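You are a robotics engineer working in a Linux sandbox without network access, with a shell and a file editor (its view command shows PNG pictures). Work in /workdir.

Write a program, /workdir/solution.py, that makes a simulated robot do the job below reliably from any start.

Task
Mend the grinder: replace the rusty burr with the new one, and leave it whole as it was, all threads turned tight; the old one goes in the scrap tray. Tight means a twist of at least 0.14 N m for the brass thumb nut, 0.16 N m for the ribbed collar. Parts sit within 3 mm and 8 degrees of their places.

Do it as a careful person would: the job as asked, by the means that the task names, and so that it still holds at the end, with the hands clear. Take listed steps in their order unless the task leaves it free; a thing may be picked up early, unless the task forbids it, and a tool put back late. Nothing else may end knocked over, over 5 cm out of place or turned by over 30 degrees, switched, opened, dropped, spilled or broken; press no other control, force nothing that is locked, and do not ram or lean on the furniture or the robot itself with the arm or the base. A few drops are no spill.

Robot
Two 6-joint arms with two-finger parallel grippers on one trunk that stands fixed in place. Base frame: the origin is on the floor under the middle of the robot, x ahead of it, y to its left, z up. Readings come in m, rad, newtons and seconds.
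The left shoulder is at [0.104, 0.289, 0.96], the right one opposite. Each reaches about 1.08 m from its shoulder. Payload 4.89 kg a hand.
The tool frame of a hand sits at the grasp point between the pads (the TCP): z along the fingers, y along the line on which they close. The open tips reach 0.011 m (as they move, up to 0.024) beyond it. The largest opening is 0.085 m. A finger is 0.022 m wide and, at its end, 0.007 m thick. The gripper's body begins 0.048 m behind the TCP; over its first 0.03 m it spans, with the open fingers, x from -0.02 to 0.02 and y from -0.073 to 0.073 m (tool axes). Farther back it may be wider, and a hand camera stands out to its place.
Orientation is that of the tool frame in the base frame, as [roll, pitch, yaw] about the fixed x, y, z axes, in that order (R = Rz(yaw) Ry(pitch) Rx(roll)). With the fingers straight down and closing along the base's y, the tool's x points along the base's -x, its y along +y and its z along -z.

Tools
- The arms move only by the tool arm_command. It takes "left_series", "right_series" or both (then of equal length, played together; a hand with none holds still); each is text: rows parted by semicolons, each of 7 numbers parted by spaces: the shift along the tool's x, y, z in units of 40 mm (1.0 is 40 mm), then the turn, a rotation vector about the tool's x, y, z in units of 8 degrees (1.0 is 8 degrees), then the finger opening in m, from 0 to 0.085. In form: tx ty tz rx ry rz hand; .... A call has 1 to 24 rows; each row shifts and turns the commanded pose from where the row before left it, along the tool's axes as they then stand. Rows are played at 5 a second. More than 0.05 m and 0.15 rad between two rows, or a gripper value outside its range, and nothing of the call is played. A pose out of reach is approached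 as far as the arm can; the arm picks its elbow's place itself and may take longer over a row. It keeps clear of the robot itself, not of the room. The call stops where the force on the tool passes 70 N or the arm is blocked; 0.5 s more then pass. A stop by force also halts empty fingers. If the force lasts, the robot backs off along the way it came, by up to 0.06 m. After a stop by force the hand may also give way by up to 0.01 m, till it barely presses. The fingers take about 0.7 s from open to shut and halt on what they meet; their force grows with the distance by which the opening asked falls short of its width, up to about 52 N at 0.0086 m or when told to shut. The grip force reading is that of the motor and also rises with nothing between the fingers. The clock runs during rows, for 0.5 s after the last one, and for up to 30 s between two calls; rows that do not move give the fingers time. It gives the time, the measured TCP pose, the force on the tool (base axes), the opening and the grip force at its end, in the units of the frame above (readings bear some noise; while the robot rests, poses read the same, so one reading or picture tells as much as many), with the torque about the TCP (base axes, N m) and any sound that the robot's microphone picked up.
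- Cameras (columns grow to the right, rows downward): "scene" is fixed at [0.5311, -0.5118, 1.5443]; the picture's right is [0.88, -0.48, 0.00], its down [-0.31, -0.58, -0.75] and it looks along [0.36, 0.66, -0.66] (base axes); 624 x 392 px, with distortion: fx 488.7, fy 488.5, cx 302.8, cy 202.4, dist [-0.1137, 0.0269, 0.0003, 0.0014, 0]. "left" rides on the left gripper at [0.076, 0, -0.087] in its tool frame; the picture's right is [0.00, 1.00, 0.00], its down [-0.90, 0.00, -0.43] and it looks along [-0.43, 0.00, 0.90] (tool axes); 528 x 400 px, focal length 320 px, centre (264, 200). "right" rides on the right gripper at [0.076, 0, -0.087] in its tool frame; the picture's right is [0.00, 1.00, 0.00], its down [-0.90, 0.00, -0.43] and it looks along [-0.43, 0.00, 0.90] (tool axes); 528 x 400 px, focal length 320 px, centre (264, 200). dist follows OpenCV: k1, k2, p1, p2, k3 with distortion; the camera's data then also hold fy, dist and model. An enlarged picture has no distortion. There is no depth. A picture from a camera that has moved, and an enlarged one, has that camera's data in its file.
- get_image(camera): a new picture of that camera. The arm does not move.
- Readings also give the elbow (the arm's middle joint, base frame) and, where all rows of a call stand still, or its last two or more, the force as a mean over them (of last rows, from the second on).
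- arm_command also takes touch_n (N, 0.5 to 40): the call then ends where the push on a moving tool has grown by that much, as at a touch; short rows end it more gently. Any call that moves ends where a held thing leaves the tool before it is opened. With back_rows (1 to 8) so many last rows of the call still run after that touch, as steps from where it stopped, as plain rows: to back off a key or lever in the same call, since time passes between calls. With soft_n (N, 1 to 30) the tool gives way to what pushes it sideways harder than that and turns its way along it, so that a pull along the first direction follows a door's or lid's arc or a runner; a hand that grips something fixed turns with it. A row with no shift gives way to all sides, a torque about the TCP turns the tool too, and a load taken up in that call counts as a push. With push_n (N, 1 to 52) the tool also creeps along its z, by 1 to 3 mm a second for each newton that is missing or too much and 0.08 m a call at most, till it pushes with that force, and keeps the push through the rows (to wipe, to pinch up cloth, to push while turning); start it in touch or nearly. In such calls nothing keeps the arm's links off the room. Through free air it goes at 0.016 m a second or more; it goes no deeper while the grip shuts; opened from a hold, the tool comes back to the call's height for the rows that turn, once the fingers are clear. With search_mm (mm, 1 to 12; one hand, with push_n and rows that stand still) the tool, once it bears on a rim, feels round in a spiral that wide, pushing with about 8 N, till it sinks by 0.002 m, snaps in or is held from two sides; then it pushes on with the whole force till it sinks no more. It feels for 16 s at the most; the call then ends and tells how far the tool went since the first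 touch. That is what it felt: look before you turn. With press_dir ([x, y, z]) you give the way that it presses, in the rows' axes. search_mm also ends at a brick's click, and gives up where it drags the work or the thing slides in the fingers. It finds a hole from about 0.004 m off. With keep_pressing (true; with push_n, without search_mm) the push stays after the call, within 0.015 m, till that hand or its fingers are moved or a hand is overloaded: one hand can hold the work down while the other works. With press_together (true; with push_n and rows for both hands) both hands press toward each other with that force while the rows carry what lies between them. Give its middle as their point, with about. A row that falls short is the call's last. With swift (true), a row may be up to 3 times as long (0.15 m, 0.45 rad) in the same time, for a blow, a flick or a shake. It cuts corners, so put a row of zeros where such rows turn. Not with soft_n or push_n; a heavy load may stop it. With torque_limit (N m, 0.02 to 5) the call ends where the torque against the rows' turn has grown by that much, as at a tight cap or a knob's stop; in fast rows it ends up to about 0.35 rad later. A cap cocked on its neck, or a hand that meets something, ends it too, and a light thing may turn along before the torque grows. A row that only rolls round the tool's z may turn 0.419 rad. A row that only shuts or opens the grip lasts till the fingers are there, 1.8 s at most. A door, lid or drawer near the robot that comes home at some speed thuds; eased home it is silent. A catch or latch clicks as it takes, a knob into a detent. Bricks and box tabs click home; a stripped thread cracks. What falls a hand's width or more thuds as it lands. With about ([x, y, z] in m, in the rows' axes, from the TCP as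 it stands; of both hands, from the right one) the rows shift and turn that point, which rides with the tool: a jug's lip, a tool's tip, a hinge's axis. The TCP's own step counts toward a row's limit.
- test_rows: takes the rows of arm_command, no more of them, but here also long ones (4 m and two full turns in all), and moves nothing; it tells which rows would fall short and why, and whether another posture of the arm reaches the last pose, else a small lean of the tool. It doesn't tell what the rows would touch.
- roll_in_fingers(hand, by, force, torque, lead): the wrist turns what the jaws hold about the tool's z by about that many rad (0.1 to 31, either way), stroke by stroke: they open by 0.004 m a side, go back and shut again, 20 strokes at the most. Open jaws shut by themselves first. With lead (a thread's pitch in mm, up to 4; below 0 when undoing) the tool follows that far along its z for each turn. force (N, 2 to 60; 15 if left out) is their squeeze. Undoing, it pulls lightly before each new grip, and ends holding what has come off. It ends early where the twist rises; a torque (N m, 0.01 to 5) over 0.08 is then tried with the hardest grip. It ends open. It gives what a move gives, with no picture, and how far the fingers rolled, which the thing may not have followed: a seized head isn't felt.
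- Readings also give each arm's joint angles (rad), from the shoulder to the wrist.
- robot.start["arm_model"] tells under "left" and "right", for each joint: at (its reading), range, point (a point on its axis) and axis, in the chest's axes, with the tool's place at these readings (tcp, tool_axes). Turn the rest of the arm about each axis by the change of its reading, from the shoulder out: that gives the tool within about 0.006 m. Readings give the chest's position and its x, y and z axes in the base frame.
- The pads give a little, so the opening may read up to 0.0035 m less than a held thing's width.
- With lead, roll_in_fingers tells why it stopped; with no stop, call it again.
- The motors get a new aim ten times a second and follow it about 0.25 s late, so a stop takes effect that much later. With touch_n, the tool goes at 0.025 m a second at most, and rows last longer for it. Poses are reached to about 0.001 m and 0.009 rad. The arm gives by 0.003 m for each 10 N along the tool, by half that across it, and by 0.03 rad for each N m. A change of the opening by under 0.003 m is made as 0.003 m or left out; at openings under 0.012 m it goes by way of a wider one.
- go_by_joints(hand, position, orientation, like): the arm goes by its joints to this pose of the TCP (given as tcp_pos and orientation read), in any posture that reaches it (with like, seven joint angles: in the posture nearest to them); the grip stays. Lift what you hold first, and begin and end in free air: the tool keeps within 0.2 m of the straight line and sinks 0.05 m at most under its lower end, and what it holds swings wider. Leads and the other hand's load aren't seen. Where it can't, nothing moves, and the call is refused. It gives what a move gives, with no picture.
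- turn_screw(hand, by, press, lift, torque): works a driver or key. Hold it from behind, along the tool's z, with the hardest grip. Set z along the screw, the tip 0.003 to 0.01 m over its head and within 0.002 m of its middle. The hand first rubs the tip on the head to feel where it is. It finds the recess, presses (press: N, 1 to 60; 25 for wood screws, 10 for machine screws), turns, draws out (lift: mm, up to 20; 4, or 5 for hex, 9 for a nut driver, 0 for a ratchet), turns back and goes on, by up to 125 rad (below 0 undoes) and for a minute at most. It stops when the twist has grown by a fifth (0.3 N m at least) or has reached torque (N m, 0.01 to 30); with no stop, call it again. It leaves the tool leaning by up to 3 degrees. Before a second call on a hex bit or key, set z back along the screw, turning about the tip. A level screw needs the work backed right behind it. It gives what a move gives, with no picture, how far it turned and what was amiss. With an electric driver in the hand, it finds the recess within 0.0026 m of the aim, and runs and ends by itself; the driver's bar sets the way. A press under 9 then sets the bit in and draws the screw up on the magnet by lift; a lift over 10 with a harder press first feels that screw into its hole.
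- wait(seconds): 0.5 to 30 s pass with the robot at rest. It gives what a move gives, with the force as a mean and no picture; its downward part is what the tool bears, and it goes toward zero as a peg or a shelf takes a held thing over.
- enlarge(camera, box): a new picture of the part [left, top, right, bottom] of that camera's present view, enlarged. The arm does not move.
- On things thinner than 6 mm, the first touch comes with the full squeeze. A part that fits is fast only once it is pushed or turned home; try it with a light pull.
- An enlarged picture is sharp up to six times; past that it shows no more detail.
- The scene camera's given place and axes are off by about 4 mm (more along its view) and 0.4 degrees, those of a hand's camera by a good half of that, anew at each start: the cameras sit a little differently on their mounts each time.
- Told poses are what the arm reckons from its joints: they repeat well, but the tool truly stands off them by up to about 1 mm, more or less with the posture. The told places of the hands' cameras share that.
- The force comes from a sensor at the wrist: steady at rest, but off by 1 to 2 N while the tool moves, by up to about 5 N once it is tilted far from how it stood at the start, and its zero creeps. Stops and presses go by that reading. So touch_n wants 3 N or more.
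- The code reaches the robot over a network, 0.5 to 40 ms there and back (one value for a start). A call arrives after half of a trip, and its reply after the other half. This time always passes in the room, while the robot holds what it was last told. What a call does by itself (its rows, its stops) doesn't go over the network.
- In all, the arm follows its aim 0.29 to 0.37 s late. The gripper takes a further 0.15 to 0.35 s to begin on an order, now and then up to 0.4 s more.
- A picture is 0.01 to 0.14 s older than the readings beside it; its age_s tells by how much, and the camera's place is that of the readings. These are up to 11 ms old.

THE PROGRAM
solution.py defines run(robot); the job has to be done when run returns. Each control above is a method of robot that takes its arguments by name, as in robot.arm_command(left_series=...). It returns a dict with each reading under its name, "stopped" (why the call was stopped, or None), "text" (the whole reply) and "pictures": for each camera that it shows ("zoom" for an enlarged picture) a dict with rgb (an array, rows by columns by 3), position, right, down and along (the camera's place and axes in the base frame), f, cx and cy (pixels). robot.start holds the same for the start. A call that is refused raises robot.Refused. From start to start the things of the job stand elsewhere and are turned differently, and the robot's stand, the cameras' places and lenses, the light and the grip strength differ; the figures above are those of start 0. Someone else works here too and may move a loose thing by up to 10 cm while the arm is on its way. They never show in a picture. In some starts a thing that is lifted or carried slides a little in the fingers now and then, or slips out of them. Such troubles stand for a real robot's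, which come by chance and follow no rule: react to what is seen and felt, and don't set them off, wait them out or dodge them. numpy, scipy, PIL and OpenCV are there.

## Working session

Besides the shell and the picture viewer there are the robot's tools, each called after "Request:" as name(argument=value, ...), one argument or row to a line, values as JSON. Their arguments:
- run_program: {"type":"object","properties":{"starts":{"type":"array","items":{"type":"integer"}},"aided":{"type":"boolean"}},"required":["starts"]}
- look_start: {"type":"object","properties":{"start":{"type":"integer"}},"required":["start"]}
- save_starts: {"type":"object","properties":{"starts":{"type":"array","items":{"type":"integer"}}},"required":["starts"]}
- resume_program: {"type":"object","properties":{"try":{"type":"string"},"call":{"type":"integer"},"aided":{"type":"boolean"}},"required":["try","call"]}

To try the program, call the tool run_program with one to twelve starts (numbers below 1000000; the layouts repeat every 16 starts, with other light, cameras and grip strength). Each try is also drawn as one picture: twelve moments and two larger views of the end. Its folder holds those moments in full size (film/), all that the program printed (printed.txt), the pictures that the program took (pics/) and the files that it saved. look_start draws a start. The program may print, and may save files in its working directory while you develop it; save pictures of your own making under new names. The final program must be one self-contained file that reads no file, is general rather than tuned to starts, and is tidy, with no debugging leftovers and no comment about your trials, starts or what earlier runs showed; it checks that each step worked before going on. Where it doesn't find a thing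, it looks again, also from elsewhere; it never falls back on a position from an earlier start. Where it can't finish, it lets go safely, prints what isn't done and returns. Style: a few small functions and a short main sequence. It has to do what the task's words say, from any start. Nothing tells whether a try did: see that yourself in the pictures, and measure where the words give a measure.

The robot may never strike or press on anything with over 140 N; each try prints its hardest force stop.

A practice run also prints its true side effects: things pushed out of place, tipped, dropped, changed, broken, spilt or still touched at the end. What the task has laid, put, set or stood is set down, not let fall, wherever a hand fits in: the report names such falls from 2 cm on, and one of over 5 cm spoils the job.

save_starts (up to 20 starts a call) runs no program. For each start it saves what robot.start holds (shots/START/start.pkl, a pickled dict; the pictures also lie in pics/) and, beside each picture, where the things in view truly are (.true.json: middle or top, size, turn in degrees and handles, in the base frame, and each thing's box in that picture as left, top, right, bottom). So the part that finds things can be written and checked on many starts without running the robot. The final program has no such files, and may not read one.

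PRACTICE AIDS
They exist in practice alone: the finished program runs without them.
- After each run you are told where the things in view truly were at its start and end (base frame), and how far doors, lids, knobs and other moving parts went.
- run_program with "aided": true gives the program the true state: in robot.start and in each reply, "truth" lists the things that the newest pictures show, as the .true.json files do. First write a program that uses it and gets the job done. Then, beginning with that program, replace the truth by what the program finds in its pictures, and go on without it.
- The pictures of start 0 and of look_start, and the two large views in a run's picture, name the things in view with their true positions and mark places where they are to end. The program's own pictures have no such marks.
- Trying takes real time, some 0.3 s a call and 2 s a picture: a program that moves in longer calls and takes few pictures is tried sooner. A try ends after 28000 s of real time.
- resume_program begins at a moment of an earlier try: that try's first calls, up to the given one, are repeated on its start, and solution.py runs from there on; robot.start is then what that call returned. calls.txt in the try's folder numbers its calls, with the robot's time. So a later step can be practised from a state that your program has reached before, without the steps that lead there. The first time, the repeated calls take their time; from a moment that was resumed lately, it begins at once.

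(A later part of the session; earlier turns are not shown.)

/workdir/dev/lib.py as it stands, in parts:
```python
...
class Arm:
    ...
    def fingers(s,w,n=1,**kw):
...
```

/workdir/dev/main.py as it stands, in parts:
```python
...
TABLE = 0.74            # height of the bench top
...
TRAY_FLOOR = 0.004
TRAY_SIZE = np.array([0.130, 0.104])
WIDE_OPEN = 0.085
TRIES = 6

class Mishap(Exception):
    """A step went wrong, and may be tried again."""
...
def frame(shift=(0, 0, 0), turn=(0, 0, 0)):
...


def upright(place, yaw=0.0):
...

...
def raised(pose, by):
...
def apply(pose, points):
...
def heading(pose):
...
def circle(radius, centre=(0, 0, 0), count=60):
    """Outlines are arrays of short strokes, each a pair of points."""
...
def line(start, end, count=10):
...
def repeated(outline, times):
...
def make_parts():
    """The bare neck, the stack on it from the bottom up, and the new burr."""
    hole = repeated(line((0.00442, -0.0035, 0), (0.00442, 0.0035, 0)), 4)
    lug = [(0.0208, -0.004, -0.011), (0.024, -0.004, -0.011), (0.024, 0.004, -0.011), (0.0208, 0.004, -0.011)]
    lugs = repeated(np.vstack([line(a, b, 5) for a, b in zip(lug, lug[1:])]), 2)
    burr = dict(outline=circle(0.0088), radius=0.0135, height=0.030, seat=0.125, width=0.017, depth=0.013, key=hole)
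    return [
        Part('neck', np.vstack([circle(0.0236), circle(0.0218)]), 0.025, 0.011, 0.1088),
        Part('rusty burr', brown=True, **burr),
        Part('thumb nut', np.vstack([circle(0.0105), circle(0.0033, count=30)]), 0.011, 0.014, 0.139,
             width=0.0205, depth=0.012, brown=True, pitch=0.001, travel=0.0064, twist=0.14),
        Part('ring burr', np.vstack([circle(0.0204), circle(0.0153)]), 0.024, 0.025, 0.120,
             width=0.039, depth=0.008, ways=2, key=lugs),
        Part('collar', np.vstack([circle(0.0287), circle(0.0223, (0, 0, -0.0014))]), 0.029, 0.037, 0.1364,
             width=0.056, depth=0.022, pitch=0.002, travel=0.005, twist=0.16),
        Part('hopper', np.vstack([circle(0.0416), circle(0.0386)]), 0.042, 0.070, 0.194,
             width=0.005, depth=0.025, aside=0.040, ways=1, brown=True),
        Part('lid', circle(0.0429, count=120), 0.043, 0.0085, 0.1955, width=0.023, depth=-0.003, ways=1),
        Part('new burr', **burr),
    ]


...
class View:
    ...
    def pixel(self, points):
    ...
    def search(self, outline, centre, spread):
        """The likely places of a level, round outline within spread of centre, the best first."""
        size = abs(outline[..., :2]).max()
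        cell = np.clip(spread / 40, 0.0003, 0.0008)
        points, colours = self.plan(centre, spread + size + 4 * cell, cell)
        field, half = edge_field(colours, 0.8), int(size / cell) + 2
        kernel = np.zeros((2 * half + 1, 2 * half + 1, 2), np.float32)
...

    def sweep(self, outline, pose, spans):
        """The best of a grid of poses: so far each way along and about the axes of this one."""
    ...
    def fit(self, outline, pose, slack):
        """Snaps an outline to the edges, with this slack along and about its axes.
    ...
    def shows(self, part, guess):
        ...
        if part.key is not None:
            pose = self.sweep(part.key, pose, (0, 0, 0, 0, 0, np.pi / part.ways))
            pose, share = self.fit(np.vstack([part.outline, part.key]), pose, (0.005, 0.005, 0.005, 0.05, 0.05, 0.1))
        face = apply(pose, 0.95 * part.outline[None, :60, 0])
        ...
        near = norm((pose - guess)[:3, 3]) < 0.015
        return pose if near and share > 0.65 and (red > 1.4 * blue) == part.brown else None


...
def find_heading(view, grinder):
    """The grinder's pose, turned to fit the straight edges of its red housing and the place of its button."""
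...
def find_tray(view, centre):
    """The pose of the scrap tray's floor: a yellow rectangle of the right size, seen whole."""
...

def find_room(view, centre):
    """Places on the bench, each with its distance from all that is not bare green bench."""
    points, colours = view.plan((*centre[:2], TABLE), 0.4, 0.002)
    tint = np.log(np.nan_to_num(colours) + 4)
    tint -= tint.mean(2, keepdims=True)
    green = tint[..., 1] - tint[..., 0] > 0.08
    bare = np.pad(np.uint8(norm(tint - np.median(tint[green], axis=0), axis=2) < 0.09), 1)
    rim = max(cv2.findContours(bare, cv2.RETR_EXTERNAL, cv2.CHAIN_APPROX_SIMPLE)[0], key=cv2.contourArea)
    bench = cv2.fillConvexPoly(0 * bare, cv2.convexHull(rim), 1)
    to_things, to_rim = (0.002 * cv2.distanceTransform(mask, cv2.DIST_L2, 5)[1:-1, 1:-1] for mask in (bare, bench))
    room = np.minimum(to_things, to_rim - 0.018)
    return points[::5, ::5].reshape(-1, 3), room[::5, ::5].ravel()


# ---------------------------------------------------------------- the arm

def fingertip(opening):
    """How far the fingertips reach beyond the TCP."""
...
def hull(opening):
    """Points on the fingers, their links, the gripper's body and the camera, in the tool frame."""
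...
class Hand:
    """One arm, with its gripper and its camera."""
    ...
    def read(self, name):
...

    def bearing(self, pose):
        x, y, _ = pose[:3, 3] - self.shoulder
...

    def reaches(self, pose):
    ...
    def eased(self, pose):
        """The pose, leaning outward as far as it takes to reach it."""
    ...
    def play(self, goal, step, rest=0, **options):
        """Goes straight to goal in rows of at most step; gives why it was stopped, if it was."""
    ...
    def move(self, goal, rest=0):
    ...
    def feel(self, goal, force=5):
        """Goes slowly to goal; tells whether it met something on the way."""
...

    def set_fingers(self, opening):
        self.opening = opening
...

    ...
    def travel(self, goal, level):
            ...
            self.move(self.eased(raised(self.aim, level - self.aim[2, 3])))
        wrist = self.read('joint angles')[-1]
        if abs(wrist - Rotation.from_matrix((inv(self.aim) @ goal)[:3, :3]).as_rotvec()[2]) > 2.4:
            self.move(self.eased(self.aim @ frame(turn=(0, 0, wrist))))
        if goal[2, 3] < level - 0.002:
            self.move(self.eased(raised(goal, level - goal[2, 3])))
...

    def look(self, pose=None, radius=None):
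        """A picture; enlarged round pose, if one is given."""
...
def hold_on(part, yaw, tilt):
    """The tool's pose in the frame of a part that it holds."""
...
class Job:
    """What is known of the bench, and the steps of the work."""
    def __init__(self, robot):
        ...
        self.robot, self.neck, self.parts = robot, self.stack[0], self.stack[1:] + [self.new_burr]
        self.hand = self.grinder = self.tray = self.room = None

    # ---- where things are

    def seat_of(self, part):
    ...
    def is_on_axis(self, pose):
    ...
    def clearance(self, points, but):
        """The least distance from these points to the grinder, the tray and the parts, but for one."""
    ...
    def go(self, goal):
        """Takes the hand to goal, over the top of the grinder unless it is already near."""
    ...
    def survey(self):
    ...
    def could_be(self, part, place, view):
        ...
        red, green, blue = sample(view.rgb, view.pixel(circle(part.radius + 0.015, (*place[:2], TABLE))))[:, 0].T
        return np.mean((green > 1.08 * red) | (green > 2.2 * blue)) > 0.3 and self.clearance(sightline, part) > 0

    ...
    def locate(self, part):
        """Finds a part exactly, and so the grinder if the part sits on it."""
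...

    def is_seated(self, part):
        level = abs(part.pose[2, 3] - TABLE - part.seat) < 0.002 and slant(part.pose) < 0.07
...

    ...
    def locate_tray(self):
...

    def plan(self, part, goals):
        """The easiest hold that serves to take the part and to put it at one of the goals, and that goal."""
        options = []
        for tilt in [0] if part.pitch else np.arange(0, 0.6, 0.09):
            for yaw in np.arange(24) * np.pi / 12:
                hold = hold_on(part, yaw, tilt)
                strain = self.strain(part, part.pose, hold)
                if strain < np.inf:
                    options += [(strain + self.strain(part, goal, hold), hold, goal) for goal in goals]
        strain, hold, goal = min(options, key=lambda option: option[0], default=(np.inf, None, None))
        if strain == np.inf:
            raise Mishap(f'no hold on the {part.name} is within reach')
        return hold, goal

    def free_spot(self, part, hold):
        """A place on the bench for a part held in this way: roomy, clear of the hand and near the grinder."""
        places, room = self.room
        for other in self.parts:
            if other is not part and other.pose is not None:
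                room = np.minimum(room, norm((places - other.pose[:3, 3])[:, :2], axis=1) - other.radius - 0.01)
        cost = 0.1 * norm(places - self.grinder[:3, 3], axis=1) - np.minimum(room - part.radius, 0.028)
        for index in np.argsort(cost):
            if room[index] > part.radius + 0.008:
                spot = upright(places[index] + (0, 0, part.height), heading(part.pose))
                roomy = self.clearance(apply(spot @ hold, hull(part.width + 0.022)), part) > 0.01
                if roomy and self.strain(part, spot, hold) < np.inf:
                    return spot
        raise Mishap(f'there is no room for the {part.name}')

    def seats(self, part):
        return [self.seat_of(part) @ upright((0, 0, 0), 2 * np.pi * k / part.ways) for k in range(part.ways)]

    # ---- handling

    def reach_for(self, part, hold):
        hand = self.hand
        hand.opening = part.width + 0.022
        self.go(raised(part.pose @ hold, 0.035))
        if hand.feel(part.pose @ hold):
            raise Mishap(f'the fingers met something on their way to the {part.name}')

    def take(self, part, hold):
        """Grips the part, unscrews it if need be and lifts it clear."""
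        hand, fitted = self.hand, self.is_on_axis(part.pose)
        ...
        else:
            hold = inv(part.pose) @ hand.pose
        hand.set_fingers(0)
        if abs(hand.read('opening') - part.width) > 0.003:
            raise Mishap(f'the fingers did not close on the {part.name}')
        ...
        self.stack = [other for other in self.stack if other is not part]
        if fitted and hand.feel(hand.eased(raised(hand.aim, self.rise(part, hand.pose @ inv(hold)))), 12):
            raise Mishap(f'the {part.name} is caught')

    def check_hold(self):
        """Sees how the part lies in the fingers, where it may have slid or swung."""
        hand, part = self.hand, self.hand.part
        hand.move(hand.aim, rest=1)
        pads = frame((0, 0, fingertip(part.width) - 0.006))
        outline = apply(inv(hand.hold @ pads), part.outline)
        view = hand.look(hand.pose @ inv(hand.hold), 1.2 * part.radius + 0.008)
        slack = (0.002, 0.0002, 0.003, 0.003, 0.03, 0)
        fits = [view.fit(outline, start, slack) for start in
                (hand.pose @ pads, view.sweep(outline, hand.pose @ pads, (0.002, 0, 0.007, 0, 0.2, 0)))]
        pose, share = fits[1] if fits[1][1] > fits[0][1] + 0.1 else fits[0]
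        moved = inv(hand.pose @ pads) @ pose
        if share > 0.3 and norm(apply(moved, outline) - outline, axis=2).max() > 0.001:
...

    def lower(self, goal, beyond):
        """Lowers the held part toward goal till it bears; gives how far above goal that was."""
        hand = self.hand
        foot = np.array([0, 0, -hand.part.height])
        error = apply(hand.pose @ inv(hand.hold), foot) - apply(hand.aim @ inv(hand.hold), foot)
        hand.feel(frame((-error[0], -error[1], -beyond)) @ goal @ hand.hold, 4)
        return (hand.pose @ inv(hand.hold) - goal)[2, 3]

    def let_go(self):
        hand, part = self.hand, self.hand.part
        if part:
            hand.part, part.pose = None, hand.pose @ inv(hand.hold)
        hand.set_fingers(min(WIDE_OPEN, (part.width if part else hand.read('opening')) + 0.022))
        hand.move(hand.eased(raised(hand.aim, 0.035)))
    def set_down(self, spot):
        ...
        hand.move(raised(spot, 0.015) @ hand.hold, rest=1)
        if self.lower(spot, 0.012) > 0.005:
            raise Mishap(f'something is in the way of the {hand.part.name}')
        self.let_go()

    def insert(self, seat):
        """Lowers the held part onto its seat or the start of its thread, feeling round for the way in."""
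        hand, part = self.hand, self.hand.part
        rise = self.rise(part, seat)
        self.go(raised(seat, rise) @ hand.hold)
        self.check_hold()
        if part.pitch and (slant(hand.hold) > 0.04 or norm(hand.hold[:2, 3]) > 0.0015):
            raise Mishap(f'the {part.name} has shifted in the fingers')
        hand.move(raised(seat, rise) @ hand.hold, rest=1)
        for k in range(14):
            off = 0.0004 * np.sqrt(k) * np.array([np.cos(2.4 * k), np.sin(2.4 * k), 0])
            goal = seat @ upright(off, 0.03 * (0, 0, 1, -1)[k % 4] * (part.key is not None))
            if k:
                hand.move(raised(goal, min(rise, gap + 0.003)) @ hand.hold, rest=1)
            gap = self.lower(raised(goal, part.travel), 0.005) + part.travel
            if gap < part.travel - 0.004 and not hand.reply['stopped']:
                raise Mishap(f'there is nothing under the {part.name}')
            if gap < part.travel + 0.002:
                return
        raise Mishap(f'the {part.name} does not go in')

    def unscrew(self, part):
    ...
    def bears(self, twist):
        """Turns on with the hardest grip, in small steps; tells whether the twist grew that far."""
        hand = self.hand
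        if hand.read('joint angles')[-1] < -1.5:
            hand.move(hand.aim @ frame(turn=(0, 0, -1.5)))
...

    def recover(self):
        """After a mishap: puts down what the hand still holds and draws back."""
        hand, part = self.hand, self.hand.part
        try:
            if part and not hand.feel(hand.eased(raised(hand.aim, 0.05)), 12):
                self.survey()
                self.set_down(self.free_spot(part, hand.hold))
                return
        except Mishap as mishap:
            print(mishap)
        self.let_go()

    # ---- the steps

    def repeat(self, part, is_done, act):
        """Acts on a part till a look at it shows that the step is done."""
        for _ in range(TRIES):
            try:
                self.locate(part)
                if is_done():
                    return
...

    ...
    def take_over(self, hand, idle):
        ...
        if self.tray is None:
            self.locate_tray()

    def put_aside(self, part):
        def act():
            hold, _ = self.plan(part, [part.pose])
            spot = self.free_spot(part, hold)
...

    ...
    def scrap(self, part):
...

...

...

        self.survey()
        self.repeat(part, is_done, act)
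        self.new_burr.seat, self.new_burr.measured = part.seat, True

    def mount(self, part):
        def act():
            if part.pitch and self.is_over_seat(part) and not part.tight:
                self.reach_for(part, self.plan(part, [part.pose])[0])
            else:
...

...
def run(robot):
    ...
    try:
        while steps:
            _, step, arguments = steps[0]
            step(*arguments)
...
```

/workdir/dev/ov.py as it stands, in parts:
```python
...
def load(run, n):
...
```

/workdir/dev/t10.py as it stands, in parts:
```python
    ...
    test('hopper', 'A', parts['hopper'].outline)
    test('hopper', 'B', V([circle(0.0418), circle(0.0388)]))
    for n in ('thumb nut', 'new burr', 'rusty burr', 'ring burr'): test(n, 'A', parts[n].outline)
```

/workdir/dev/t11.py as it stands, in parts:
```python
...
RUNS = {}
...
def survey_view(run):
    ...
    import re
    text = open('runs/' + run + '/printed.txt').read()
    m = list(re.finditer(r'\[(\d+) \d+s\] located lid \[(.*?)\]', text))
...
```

View /workdir/dev/o.png

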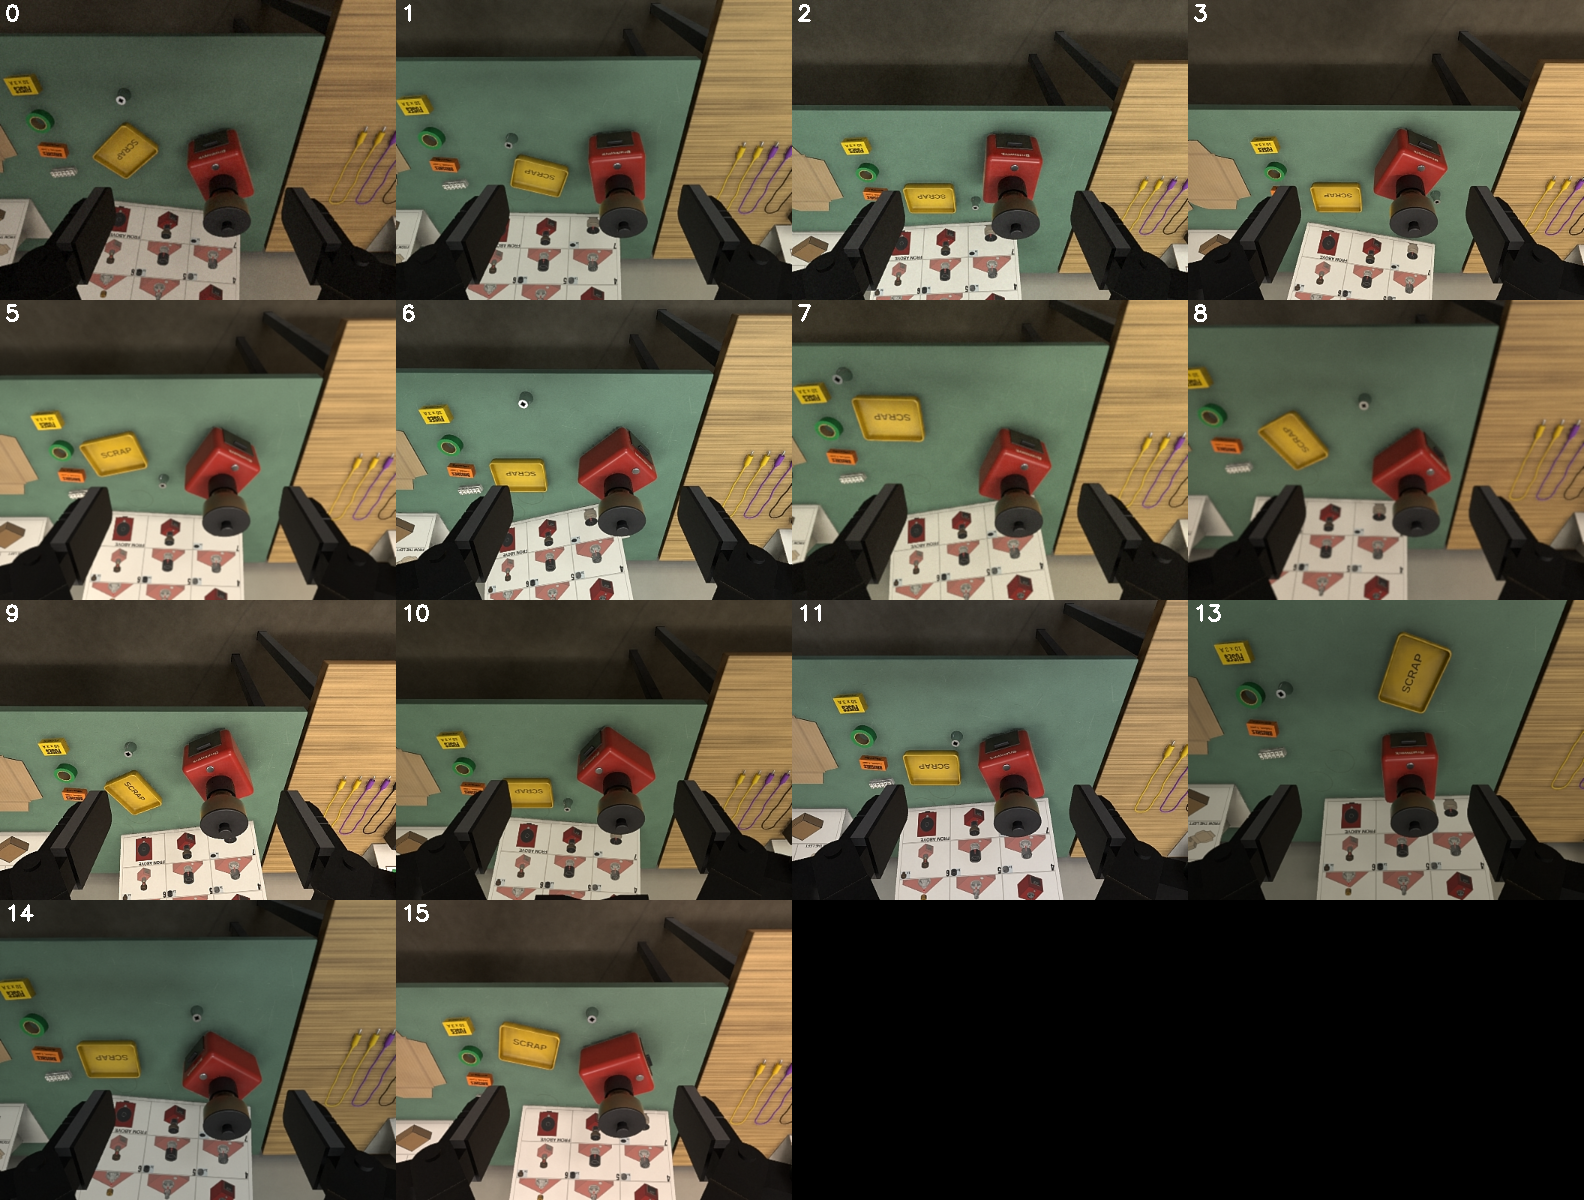

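```bash
cd /workdir; cp dev/main.py dev/main_019.py; cat > dev/t12.py <<'EOF'
import sys; sys.path.insert(0, 'dev')
from t11 import *
np.set_printoptions(precision=2, suppress=True)
for k in sorted(RUNS):
    (view, rgb, v), G = survey_view(RUNS[k])
    t = np.log(view.rgb + 4); L = t.mean(2); t = t - L[..., None]
    green = t[..., 1] - t[..., 0] > 0.08
    g = np.median(t[green], axis=0); Lg = np.median(L[green])
    w = (slice(130, 160), slice(480, 525))
    d = (t[w] - g).reshape(-1, 3)
    print(k, 'green', g, 'wood-green', np.median(d, 0), 'sd', d.std(0), 'L', round(float(np.median(L[w]) - Lg), 2), round(float(L[w].std()), 2), 'floor', np.median((t[2:10, 200:300] - g).reshape(-1, 3), 0), round(float(np.median(L[2:10, 200:300]) - Lg), 2))
EOF
python3 dev/t12.py
```

```text
0 green [-0.04  0.12 -0.08] wood-green [ 0.35 -0.05 -0.29] sd [0.01 0.   0.01] L 0.37 0.03 floor [ 0.2  -0.08 -0.12] -0.65
1 green [-0.08  0.14 -0.06] wood-green [ 0.34 -0.06 -0.28] sd [0.   0.   0.01] L 0.31 0.07 floor [ 0.19 -0.09 -0.1 ] -0.6
2 green [-0.09  0.14 -0.05] wood-green [ 0.34 -0.06 -0.27] sd [0.   0.   0.01] L 0.33 0.03 floor [ 0.19 -0.09 -0.1 ] -0.53
3 green [-0.05  0.13 -0.07] wood-green [ 0.33 -0.06 -0.27] sd [0.   0.   0.01] L 0.34 0.04 floor [ 0.2  -0.09 -0.11] -0.72
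5 green [-0.04  0.12 -0.08] wood-green [ 0.33 -0.06 -0.27] sd [0. 0. 0.] L 0.23 0.05 floor [ 0.19 -0.09 -0.1 ] -0.71
6 green [-0.09  0.13 -0.04] wood-green [ 0.33 -0.06 -0.27] sd [0. 0. 0.] L 0.25 0.06 floor [ 0.18 -0.09 -0.09] -0.65
7 green [-0.05  0.14 -0.09] wood-green [ 0.34 -0.06 -0.28] sd [0.   0.   0.01] L 0.34 0.05 floor [ 0.2  -0.08 -0.12] -0.67
8 green [-0.03  0.12 -0.1 ] wood-green [ 0.33 -0.05 -0.28] sd [0.01 0.   0.01] L 0.35 0.02 floor [ 0.17 -0.08 -0.08] -0.61
9 green [-0.04  0.12 -0.09] wood-green [ 0.33 -0.06 -0.27] sd [0.   0.   0.01] L 0.33 0.03 floor [ 0.19 -0.09 -0.09] -0.63
10 green [-0.04  0.14 -0.1 ] wood-green [ 0.34 -0.06 -0.27] sd [0.01 0.   0.01] L 0.29 0.04 floor [ 0.2  -0.09 -0.11] -0.74
11 green [-0.08  0.11 -0.04] wood-green [ 0.32 -0.06 -0.26] sd [0.   0.   0.01] L 0.23 0.06 floor [ 0.16 -0.09 -0.07] -0.61
13 green [-0.06  0.14 -0.08] wood-green [ 0.35 -0.06 -0.3 ] sd [0.   0.   0.01] L 0.35 0.05 floor [ 0.01 -0.01  0.  ] 0.04
14 green [-0.09  0.13 -0.04] wood-green [ 0.34 -0.05 -0.28] sd [0. 0. 0.] L 0.38 0.04 floor [ 0.16 -0.08 -0.08] -0.65
15 green [-0.03  0.11 -0.08] wood-green [ 0.33 -0.06 -0.28] sd [0. 0. 0.] L 0.28 0.05 floor [ 0.2  -0.09 -0.11] -0.57
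```

```bash
cd /workdir; python3 - <<'EOF'
import re
s = open('dev/main.py').read()
def rep(a, b, n=1):
    global s
    assert s.count(a) == n, (a, s.count(a))
    s = s.replace(a, b)
def repf(name, new, indent='    '):
    """replace a whole def"""
    global s
    m = re.search(rf'^{indent}def {name}\(.*?(?=^\s*$\n^{indent}(?:def |# ---)|^\s*$\n^\s*$\n^\S)', s, re.S | re.M)
    s = s[:m.start()] + new.strip('\n') + '\n' + s[m.end():]

rep("TRAY_SIZE = np.array([0.130, 0.104])\n", "TRAY_SIZE = np.array([0.130, 0.104])\nWOOD = (0.335, -0.06, -0.275)   # the tint of the side table, against that of the green bench\n")
rep("    lugs = repeated(np.vstack([line(a, b, 5) for a, b in zip(lug, lug[1:])]), 2)\n", "    lug = np.vstack([line(a, b, 5) for a, b in zip(lug, lug[1:])])\n")
rep("key=lugs", "key=lug")
rep("circle(0.0416), circle(0.0386)", "circle(0.0418), circle(0.0388)")
rep("circle(0.0287), circle(0.0223, (0, 0, -0.0014))", "circle(0.0288), circle(0.0224, (0, 0, -0.0014))")
rep("""            pose = self.sweep(part.key, pose, (0, 0, 0, 0, 0, np.pi / part.ways))
""", """            x, y, _ = apply(inv(pose), self.camera[:3, 3])
            pose = self.sweep(part.key, pose @ upright((0, 0, 0), np.arctan2(y, x)), (0, 0, 0, 0, 0, np.pi / part.ways))
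""")
rep("share > 0.65 and", "share > 0.6 and")
repf('find_room', '''
def find_room(view, centre):
    """Places on the green bench and the wooden table beside it, each with how far it is bare round them."""
    points, colours = view.plan((*centre[:2], TABLE), 0.4, 0.002)
    tint = np.log(np.nan_to_num(colours) + 4)
    tint -= tint.mean(2, keepdims=True)
    tint -= np.median(tint[tint[..., 1] - tint[..., 0] > 0.08], axis=0)
    room = np.zeros(tint.shape[:2])
    for shade, spread in ((0, 0.09), (WOOD, 0.05)):
        bare = np.pad(np.uint8(norm(tint - shade, axis=2) < spread), 1)
        for rim in cv2.findContours(bare, cv2.RETR_EXTERNAL, cv2.CHAIN_APPROX_SIMPLE)[0]:
            if cv2.contourArea(rim) > 6000:
                top = cv2.fillConvexPoly(0 * bare, cv2.convexHull(rim), 1)
                to_things, to_rim = (0.002 * cv2.distanceTransform(mask, cv2.DIST_L2, 5) for mask in (bare, top))
                room = np.maximum(room, np.minimum(to_things, to_rim - 0.018)[1:-1, 1:-1])
    return points[::5, ::5].reshape(-1, 3), room[::5, ::5].ravel()
''', '')
rep("(green > 2.2 * blue)) > 0.3", "(green > 1.3 * blue)) > 0.3")

# the arm
rep("""    def bearing(self, pose):""", '''    def spin(self):
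        """How far the wrist has turned about the tool's z from the middle of its range."""
        return self.read('joint angles')[-1] * (-1 if self.side == 'left' else 1)

    def bearing(self, pose):''')
rep("""        wrist = self.read('joint angles')[-1]
        if abs(wrist - Rotation.from_matrix((inv(self.aim) @ goal)[:3, :3]).as_rotvec()[2]) > 2.4:
            self.move(self.eased(self.aim @ frame(turn=(0, 0, wrist))))
""", """        if abs(self.spin() + Rotation.from_matrix((inv(self.aim) @ goal)[:3, :3]).as_rotvec()[2]) > 2.4:
            self.move(self.eased(self.aim @ frame(turn=(0, 0, -self.spin()))))
""")
rep("if hand.read('joint angles')[-1] < -1.5:", "if hand.spin() > 1.5:")
rep("""    def set_fingers(self, opening):""", '''    def press(self, force, **options):
        """Pushes straight down with this force."""
        self.play(self.aim, 0.01, 5, push_n=force, press_dir=list(-self.aim[2, :3]), **options)
        self.aim = self.pose

    def set_fingers(self, opening):''')

repf('plan', '''
    def plan(self, part, goals):
        """The easiest hold that serves to take the part and to put it at one of the goals."""
        options = []
        for tilt in [0] if part.pitch else np.arange(0, 0.6, 0.09):
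            for yaw in np.arange(24) * np.pi / 12:
                hold = hold_on(part, yaw, tilt)
                strain = self.strain(part, part.pose, hold)
                if strain < np.inf:
                    strain += sum(0.3 * (norm(part.pose @ hold - tool) < 0.9) for tool in self.blocked)
                    options += [(strain + self.strain(part, goal, hold), hold) for goal in goals]
        strain, hold = min(options, key=lambda option: option[0], default=(np.inf, None))
        if strain == np.inf:
            raise Mishap(f'no hold on the {part.name} is within reach')
        return hold
''')
rep("hold, _ = self.plan(", "hold = self.plan(", 3)
rep("self.plan(part, [part.pose])[0])", "self.plan(part, [part.pose]))")
rep("        self.hand = self.grinder = self.tray = self.room = None\n", "        self.hand = self.grinder = self.tray = self.room = None\n        self.blocked = []       # poses that the tool could not get to in this step\n")
repf('free_spot', '''
    def free_spot(self, part, hold):
        """A place on the bench for a part held in this way: roomy, clear of the hand and near the grinder."""
        places, room = self.room
        for other in self.parts:
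            if other is not part and other.pose is not None:
                room = np.minimum(room, norm((places - other.pose[:3, 3])[:, :2], axis=1) - other.radius - 0.01)
        cost = 0.1 * norm(places - self.grinder[:3, 3], axis=1) - np.minimum(room - part.radius, 0.03)
        roomy = [place for place in places[np.argsort(np.where(room > part.radius + 0.008, cost, np.inf))]][:np.sum(room > part.radius + 0.008)]
        tips = np.outer((-1, 1), (0, part.width / 2 + 0.015, 0))
        for margin, place, turn in itertools.product((0.01, 0.003), roomy, (0, 0.6, -0.6, 1.2, -1.2)):
            spot = upright(place + (0, 0, part.height), heading(part.pose) + turn)
            if (self.hand.reaches(raised(spot @ hold, 0.025))
                    and self.clearance(apply(spot @ hold, hull(part.width + 0.022)), part) > margin
                    and all(room[norm((places - tip)[:, :2], axis=1).argmin()] > 0 for tip in apply(spot @ hold, tips))
                    and self.strain(part, spot, hold) < np.inf):
                return spot
        raise Mishap(f'there is no room for the {part.name}')
''')
rep("""        cost = 0.1 * norm(places - self.grinder[:3, 3], axis=1) - np.minimum(room - part.radius, 0.03)
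        roomy = [place for place in places[np.argsort(np.where(room > part.radius + 0.008, cost, np.inf))]][:np.sum(room > part.radius + 0.008)]
""", """        order = np.argsort(0.1 * norm(places - self.grinder[:3, 3], axis=1) - np.minimum(room - part.radius, 0.03))
        roomy = places[order[room[order] > part.radius + 0.008]]
""")
repf('reach_for', '''
    def reach_for(self, part, hold):
        hand = self.hand
        hand.opening = part.width + 0.022
        self.go(hand.eased(raised(part.pose @ hold, 0.045)))
        if hand.feel(part.pose @ hold):
            self.blocked.append(part.pose @ hold)
            raise Mishap(f'the fingers met something on their way to the {part.name}')
''')
rep("""        else:
            hold = inv(part.pose) @ hand.pose
""", """        else:
            hold = hold @ frame((1, 0, 1) * (inv(part.pose @ hold) @ hand.pose)[:3, 3])
""")
repf('check_hold', '''
    def check_hold(self):
        """Sees how far the part has slid down in the fingers."""
        hand, part = self.hand, self.hand.part
        hand.move(hand.aim, rest=1)
        pose = hand.pose @ inv(hand.hold)
        view = hand.look(pose, 1.2 * part.radius + 0.008)
        seen = view.sweep(part.outline, raised(pose, -0.004), (0.0006, 0.0006, 0.007, 0, 0, 0))
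        seen, share = view.fit(part.outline, seen, (0.0005, 0.0005, 0.003, 0, 0, 0))
        if share > 0.3:
            hand.hold = raised(hand.hold, (pose - seen)[2, 3])
''')
repf('lower', '''
    def lower(self, goal, beyond):
        """Lowers the held part toward goal till it bears."""
        hand = self.hand
        foot = np.array([0, 0, -hand.part.height])
        x, y, _ = apply(hand.aim @ inv(hand.hold), foot) - apply(hand.pose @ inv(hand.hold), foot)
        if not hand.feel(frame((x, y, -beyond)) @ goal @ hand.hold, 4):
            raise Mishap(f'there is nothing under the {hand.part.name}')

    def gap(self, goal):
        """How far the held part is above goal."""
        return (self.hand.pose @ inv(self.hand.hold) - goal)[2, 3]
''')
rep("""        if self.lower(spot, 0.012) > 0.005:
""", """        self.lower(spot, 0.015)
        if self.gap(spot) > 0.005:
""")
repf('insert', '''
    def insert(self, seat):
        """Lowers the held part onto its seat or the start of its thread, feeling round for the way in."""
        hand, part = self.hand, self.hand.part
        rise, start = self.rise(part, seat), raised(seat, part.travel)
        self.go(raised(seat, rise) @ hand.hold)
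        self.check_hold()
        for turn in (0, 0.07, -0.07):
            hand.move(raised(seat, rise) @ upright((0, 0, 0), turn) @ hand.hold, rest=1)
            self.lower(start @ upright((0, 0, 0), turn), 0.006)
            for _ in range(3):
                if self.gap(start) > 0.002:
                    hand.press(8, search_mm=3)
            hand.press(3)
            if norm((hand.pose @ inv(hand.hold) - seat)[:2, 3]) > 0.0045:
                break
            if self.gap(start) < 0.002:
                return
            self.lift()
        raise Mishap(f'the {part.name} does not go in')
''')
rep("""        if fitted and hand.feel(hand.eased(raised(hand.aim, self.rise(part, hand.pose @ inv(hold)))), 12):
            raise Mishap(f'the {part.name} is caught')
""", '''        if fitted:
            self.lift()

    def lift(self):
        """Draws the held part straight up, till it is clear of the grinder."""
        hand, part = self.hand, self.hand.part
        if hand.feel(hand.eased(raised(hand.aim, self.rise(part, hand.pose @ inv(hand.hold)))), 12):
            self.let_go()
            raise Mishap(f'the {part.name} is caught')
''')
repf('recover', '''
    def recover(self):
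        """After a mishap: puts down what the hand still holds and draws back."""
        hand = self.hand
        for _ in range(3):
            try:
                if not hand.part:
                    return self.let_go()
                if self.is_on_axis(hand.pose @ inv(hand.hold)):
                    self.lift()
                self.survey()
                return self.set_down(self.free_spot(hand.part, hand.hold))
            except Mishap as mishap:
                print(mishap)
        if hand.part:
            hand.feel(raised(hand.aim, TABLE - hand.aim[2, 3]))
        self.let_go()
''')
rep("""        for _ in range(TRIES):
            try:
                self.locate(part)
""", """        self.blocked = []
        for _ in range(TRIES):
            try:
                self.locate(part)
""")
rep("""                print(mishap)
                self.recover()
        self.locate(part)
""", """                print(mishap)
                self.recover()
                if self.blocked:
                    self.locate_neighbours(part)
        self.locate(part)
""")
rep("""    def is_seated(self, part):""", '''    def locate_neighbours(self, part):
        for other in self.parts:
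            if other is not part and other not in self.stack and norm((other.pose - part.pose)[:2, 3]) < 0.2:
                self.locate(other)

    def is_seated(self, part):''')
rep("""    try:
        while steps:""", """    steps += [('check the scrap tray', job.scrap, (old_burr,))]
    try:
        while steps:""")
rep("""        self.repeat(part, is_done, act)
        self.new_burr.seat, self.new_burr.measured = part.seat, True
""", """        self.locate_tray()
        self.repeat(part, is_done, act)
        self.new_burr.seat, self.new_burr.measured = part.seat, True
""")
rep("""        self.survey()
        self.locate_tray()
        self.repeat(part, is_done, act)""", """        self.locate_tray()
        self.repeat(part, is_done, act)""")
open('dev/main.py', 'w').write(s)
EOF
cat > dev/t13.py <<'EOF'
"""offline allocation of spots"""
import sys, time; sys.path.insert(0, 'dev')
from t11 import *
import main, re
ims = []
for k in sorted(RUNS):
    (view, rgb, v), G = survey_view(RUNS[k])
    class R: start = pickle.load(open(f'shots/{k}/start.pkl', 'rb'))
    job = Job(R); job.hand = Hand(R, 'right' if k == 2 else 'left')
    job.grinder = find_heading(view, upright(G, -np.pi / 2)); job.tray = find_tray(view, G); job.room = find_room(view, G)
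    text = open('runs/' + RUNS[k] + '/printed.txt').read()
    job.new_burr.pose = upright([float(x) / 1e3 for x in re.findall(r'located new burr \[(.*?)\]', text)[0].split()])
    for p in job.stack: p.pose = job.seat_of(p)
    im = rgb.copy(); out = []; t0 = time.time()
    places, room = job.room
    for x, y in view.pixel(places[room > 0.02]): cv2.circle(im, (int(x), int(y)), 0, (0, 255, 255), -1)
    for p in job.stack[:1:-1]:
        hold = job.plan(p, [p.pose])
        try: spot = job.free_spot(p, hold)
        except Mishap as m: out.append(str(m)); continue
        p.pose = spot; job.stack.remove(p)
        out.append('%s %.0f/%.0f' % (p.name[:4], 1e3 * (room[norm((places - spot[:3, 3])[:, :2], axis=1).argmin()] - p.radius), 1e3 * job.clearance(apply(spot @ hold, hull(p.width + 0.022)), p)))
        cv2.polylines(im, [np.int32(view.pixel(circle(p.radius, (*spot[:2, 3], TABLE))[:, 0]))], True, (255, 0, 255), 2)
    print(k, out, job.tray is not None, '%.1fs' % (time.time() - t0))
    im = cv2.resize(im, (396, 300), interpolation=cv2.INTER_AREA); cv2.putText(im, str(k), (5, 20), 0, 0.7, (255, 255, 255), 2); ims.append(im)
while len(ims) % 4: ims.append(0 * ims[0])
Image.fromarray(np.vstack([np.hstack(ims[k:k + 4]) for k in range(0, len(ims), 4)])).save('dev/o.png')
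EOF
python3 dev/t13.py
```

```text
Traceback (most recent call last):
  File "/workdir/dev/t13.py", line 10, in <module>
    job.grinder = find_heading(view, upright(G, -np.pi / 2)); job.tray = find_tray(view, G); job.room = find_room(view, G)
                  ~~~~~~~~~~~~^^^^^^^^^^^^^^^^^^^^^^^^^^^^^^
  File "/workdir/dev/main.py", line 285, in find_heading
    _, colours = view.plan(grinder[:3, 3] + (0, 0, BODY_TOP), 0.11, 0.001)
                 ~~~~~~~~~^^^^^^^^^^^^^^^^^^^^^^^^^^^^^^^^^^^^^^^^^^^^^^^^
TypeError: View.plan() takes 3 positional arguments but 4 were given
```

View /workdir/dev/o.png

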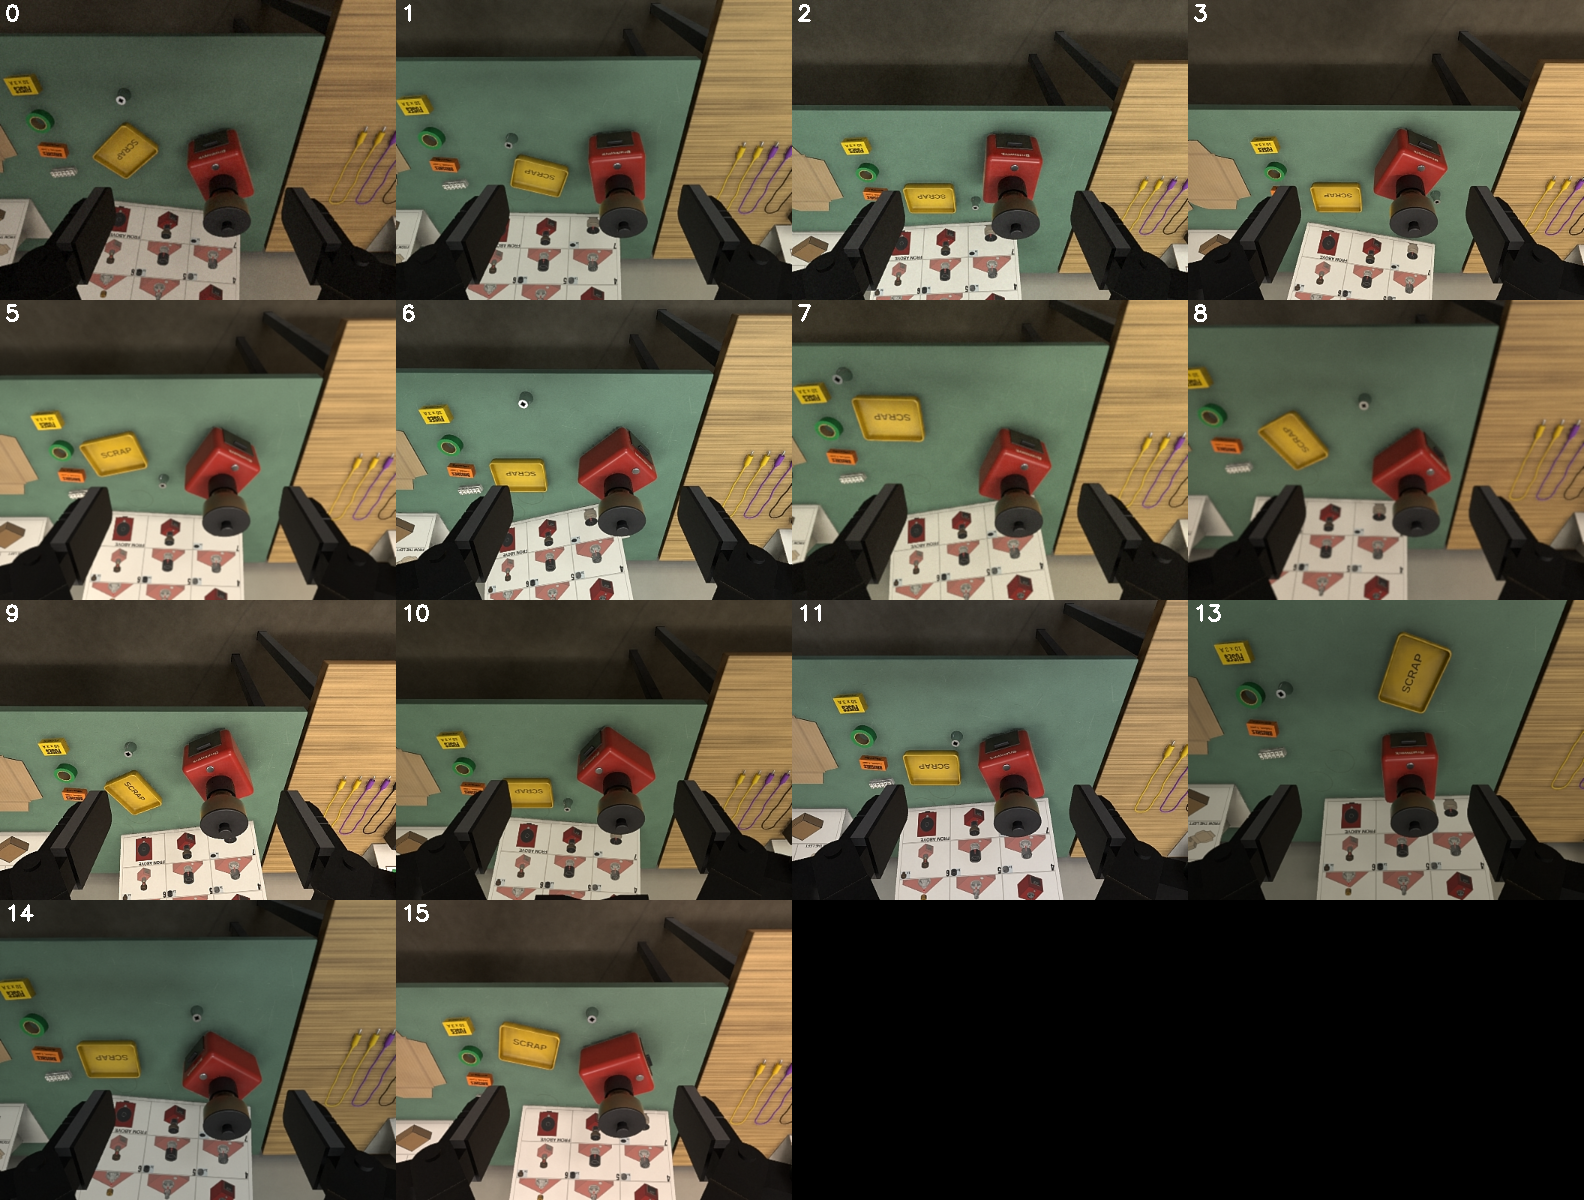

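```bash
cd /workdir; cat > dev/ed.py <<'EOF'
import re, ast
class Ed:
    def __init__(e, path='dev/main.py'): e.path = path; e.s = open(path).read()
    def rep(e, a, b, n=1):
        assert e.s.count(a) == n, (a, e.s.count(a))
        e.s = e.s.replace(a, b)
    def span(e, name):
        node = ast.parse(e.s)
        for part in name.split('.'): node = next(n for n in node.body if getattr(n, 'name', None) == part)
        return node.lineno - 1 - len(node.decorator_list), node.end_lineno
    def get(e, name):
        a, b = e.span(name); return '\n'.join(e.s.split('\n')[a:b])
    def put(e, name, new):
        a, b = e.span(name); L = e.s.split('\n')
        e.s = '\n'.join(L[:a] + (new.strip('\n').split('\n') if new else []) + L[b + (0 if new else 1):])
    def after(e, name, new):
        e.put(name, e.get(name) + ('\n\n' if '.' in name else '\n\n\n') + new.strip('\n'))
    def save(e): ast.parse(e.s); open(e.path, 'w').write(e.s)
EOF
cat > dev/show.py <<'EOF'
import sys; sys.path.insert(0, 'dev')
from ed import Ed
e = Ed()
for n in sys.argv[1:]: print(e.get(n))
EOF
python3 - <<'EOF'
import sys; sys.path.insert(0, 'dev')
from ed import Ed
e, old = Ed(), Ed('dev/main_019.py')
new = e.get('View.plan')
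e.put('View.plan', old.get('View.plan').replace('def plan', 'def grid'))
e.put('Job.plan', new)
e.rep('view.plan(', 'view.grid(', 3); e.rep('self.plan(centre', 'self.grid(centre')
e.save()
EOF
python3 dev/t13.py
```

```text
0 ['lid 31/15', 'hopp 32/31', 'coll 31/61', 'ring 30/25', 'thum 29/13'] True 0.2s
1 ['lid 31/11', 'hopp 31/31', 'coll 32/106', 'ring 22/18', 'thum 33/21'] True 0.1s
2 ['lid 35/14', 'hopp 20/31', 'coll 41/38', 'ring 24/11', 'thum 23/10'] True 0.1s
3 ['lid 45/10', 'hopp 26/31', 'coll 21/16', 'ring 32/25', 'thum 30/24'] True 0.1s
5 ['lid 31/30', 'hopp 30/31', 'coll 35/90', 'ring 24/33', 'thum 31/16'] True 0.1s
6 ['lid 31/19', 'hopp 32/31', 'coll 31/27', 'ring 28/37', 'thum 25/12'] True 0.1s
7 ['lid 32/28', 'hopp 33/31', 'coll 48/11', 'ring 46/13', 'thum 54/10'] True 0.1s
8 ['lid 33/13', 'hopp 26/31', 'coll 29/53', 'ring 49/19', 'thum 29/13'] True 0.2s
9 ['lid 15/14', 'hopp 38/121', 'coll 19/13', 'ring 18/17', 'thum 39/13'] True 0.2s
10 ['lid 30/12', 'hopp 34/32', 'coll 29/15', 'ring 30/73', 'thum 30/37'] True 0.1s
11 ['lid 31/23', 'hopp 30/26', 'coll 33/14', 'ring 36/18', 'thum 30/12'] True 0.1s
13 ['lid 31/11', 'hopp 30/36', 'coll 28/12', 'ring 32/25', 'thum 33/11'] True 0.2s
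14 ['lid 32/15', 'hopp 29/20', 'coll 43/17', 'ring 28/21', 'thum 25/15'] True 0.1s
15 ['lid 30/19', 'hopp 30/121', 'coll 23/20', 'ring 24/12', 'thum 33/12'] True 0.1s
```

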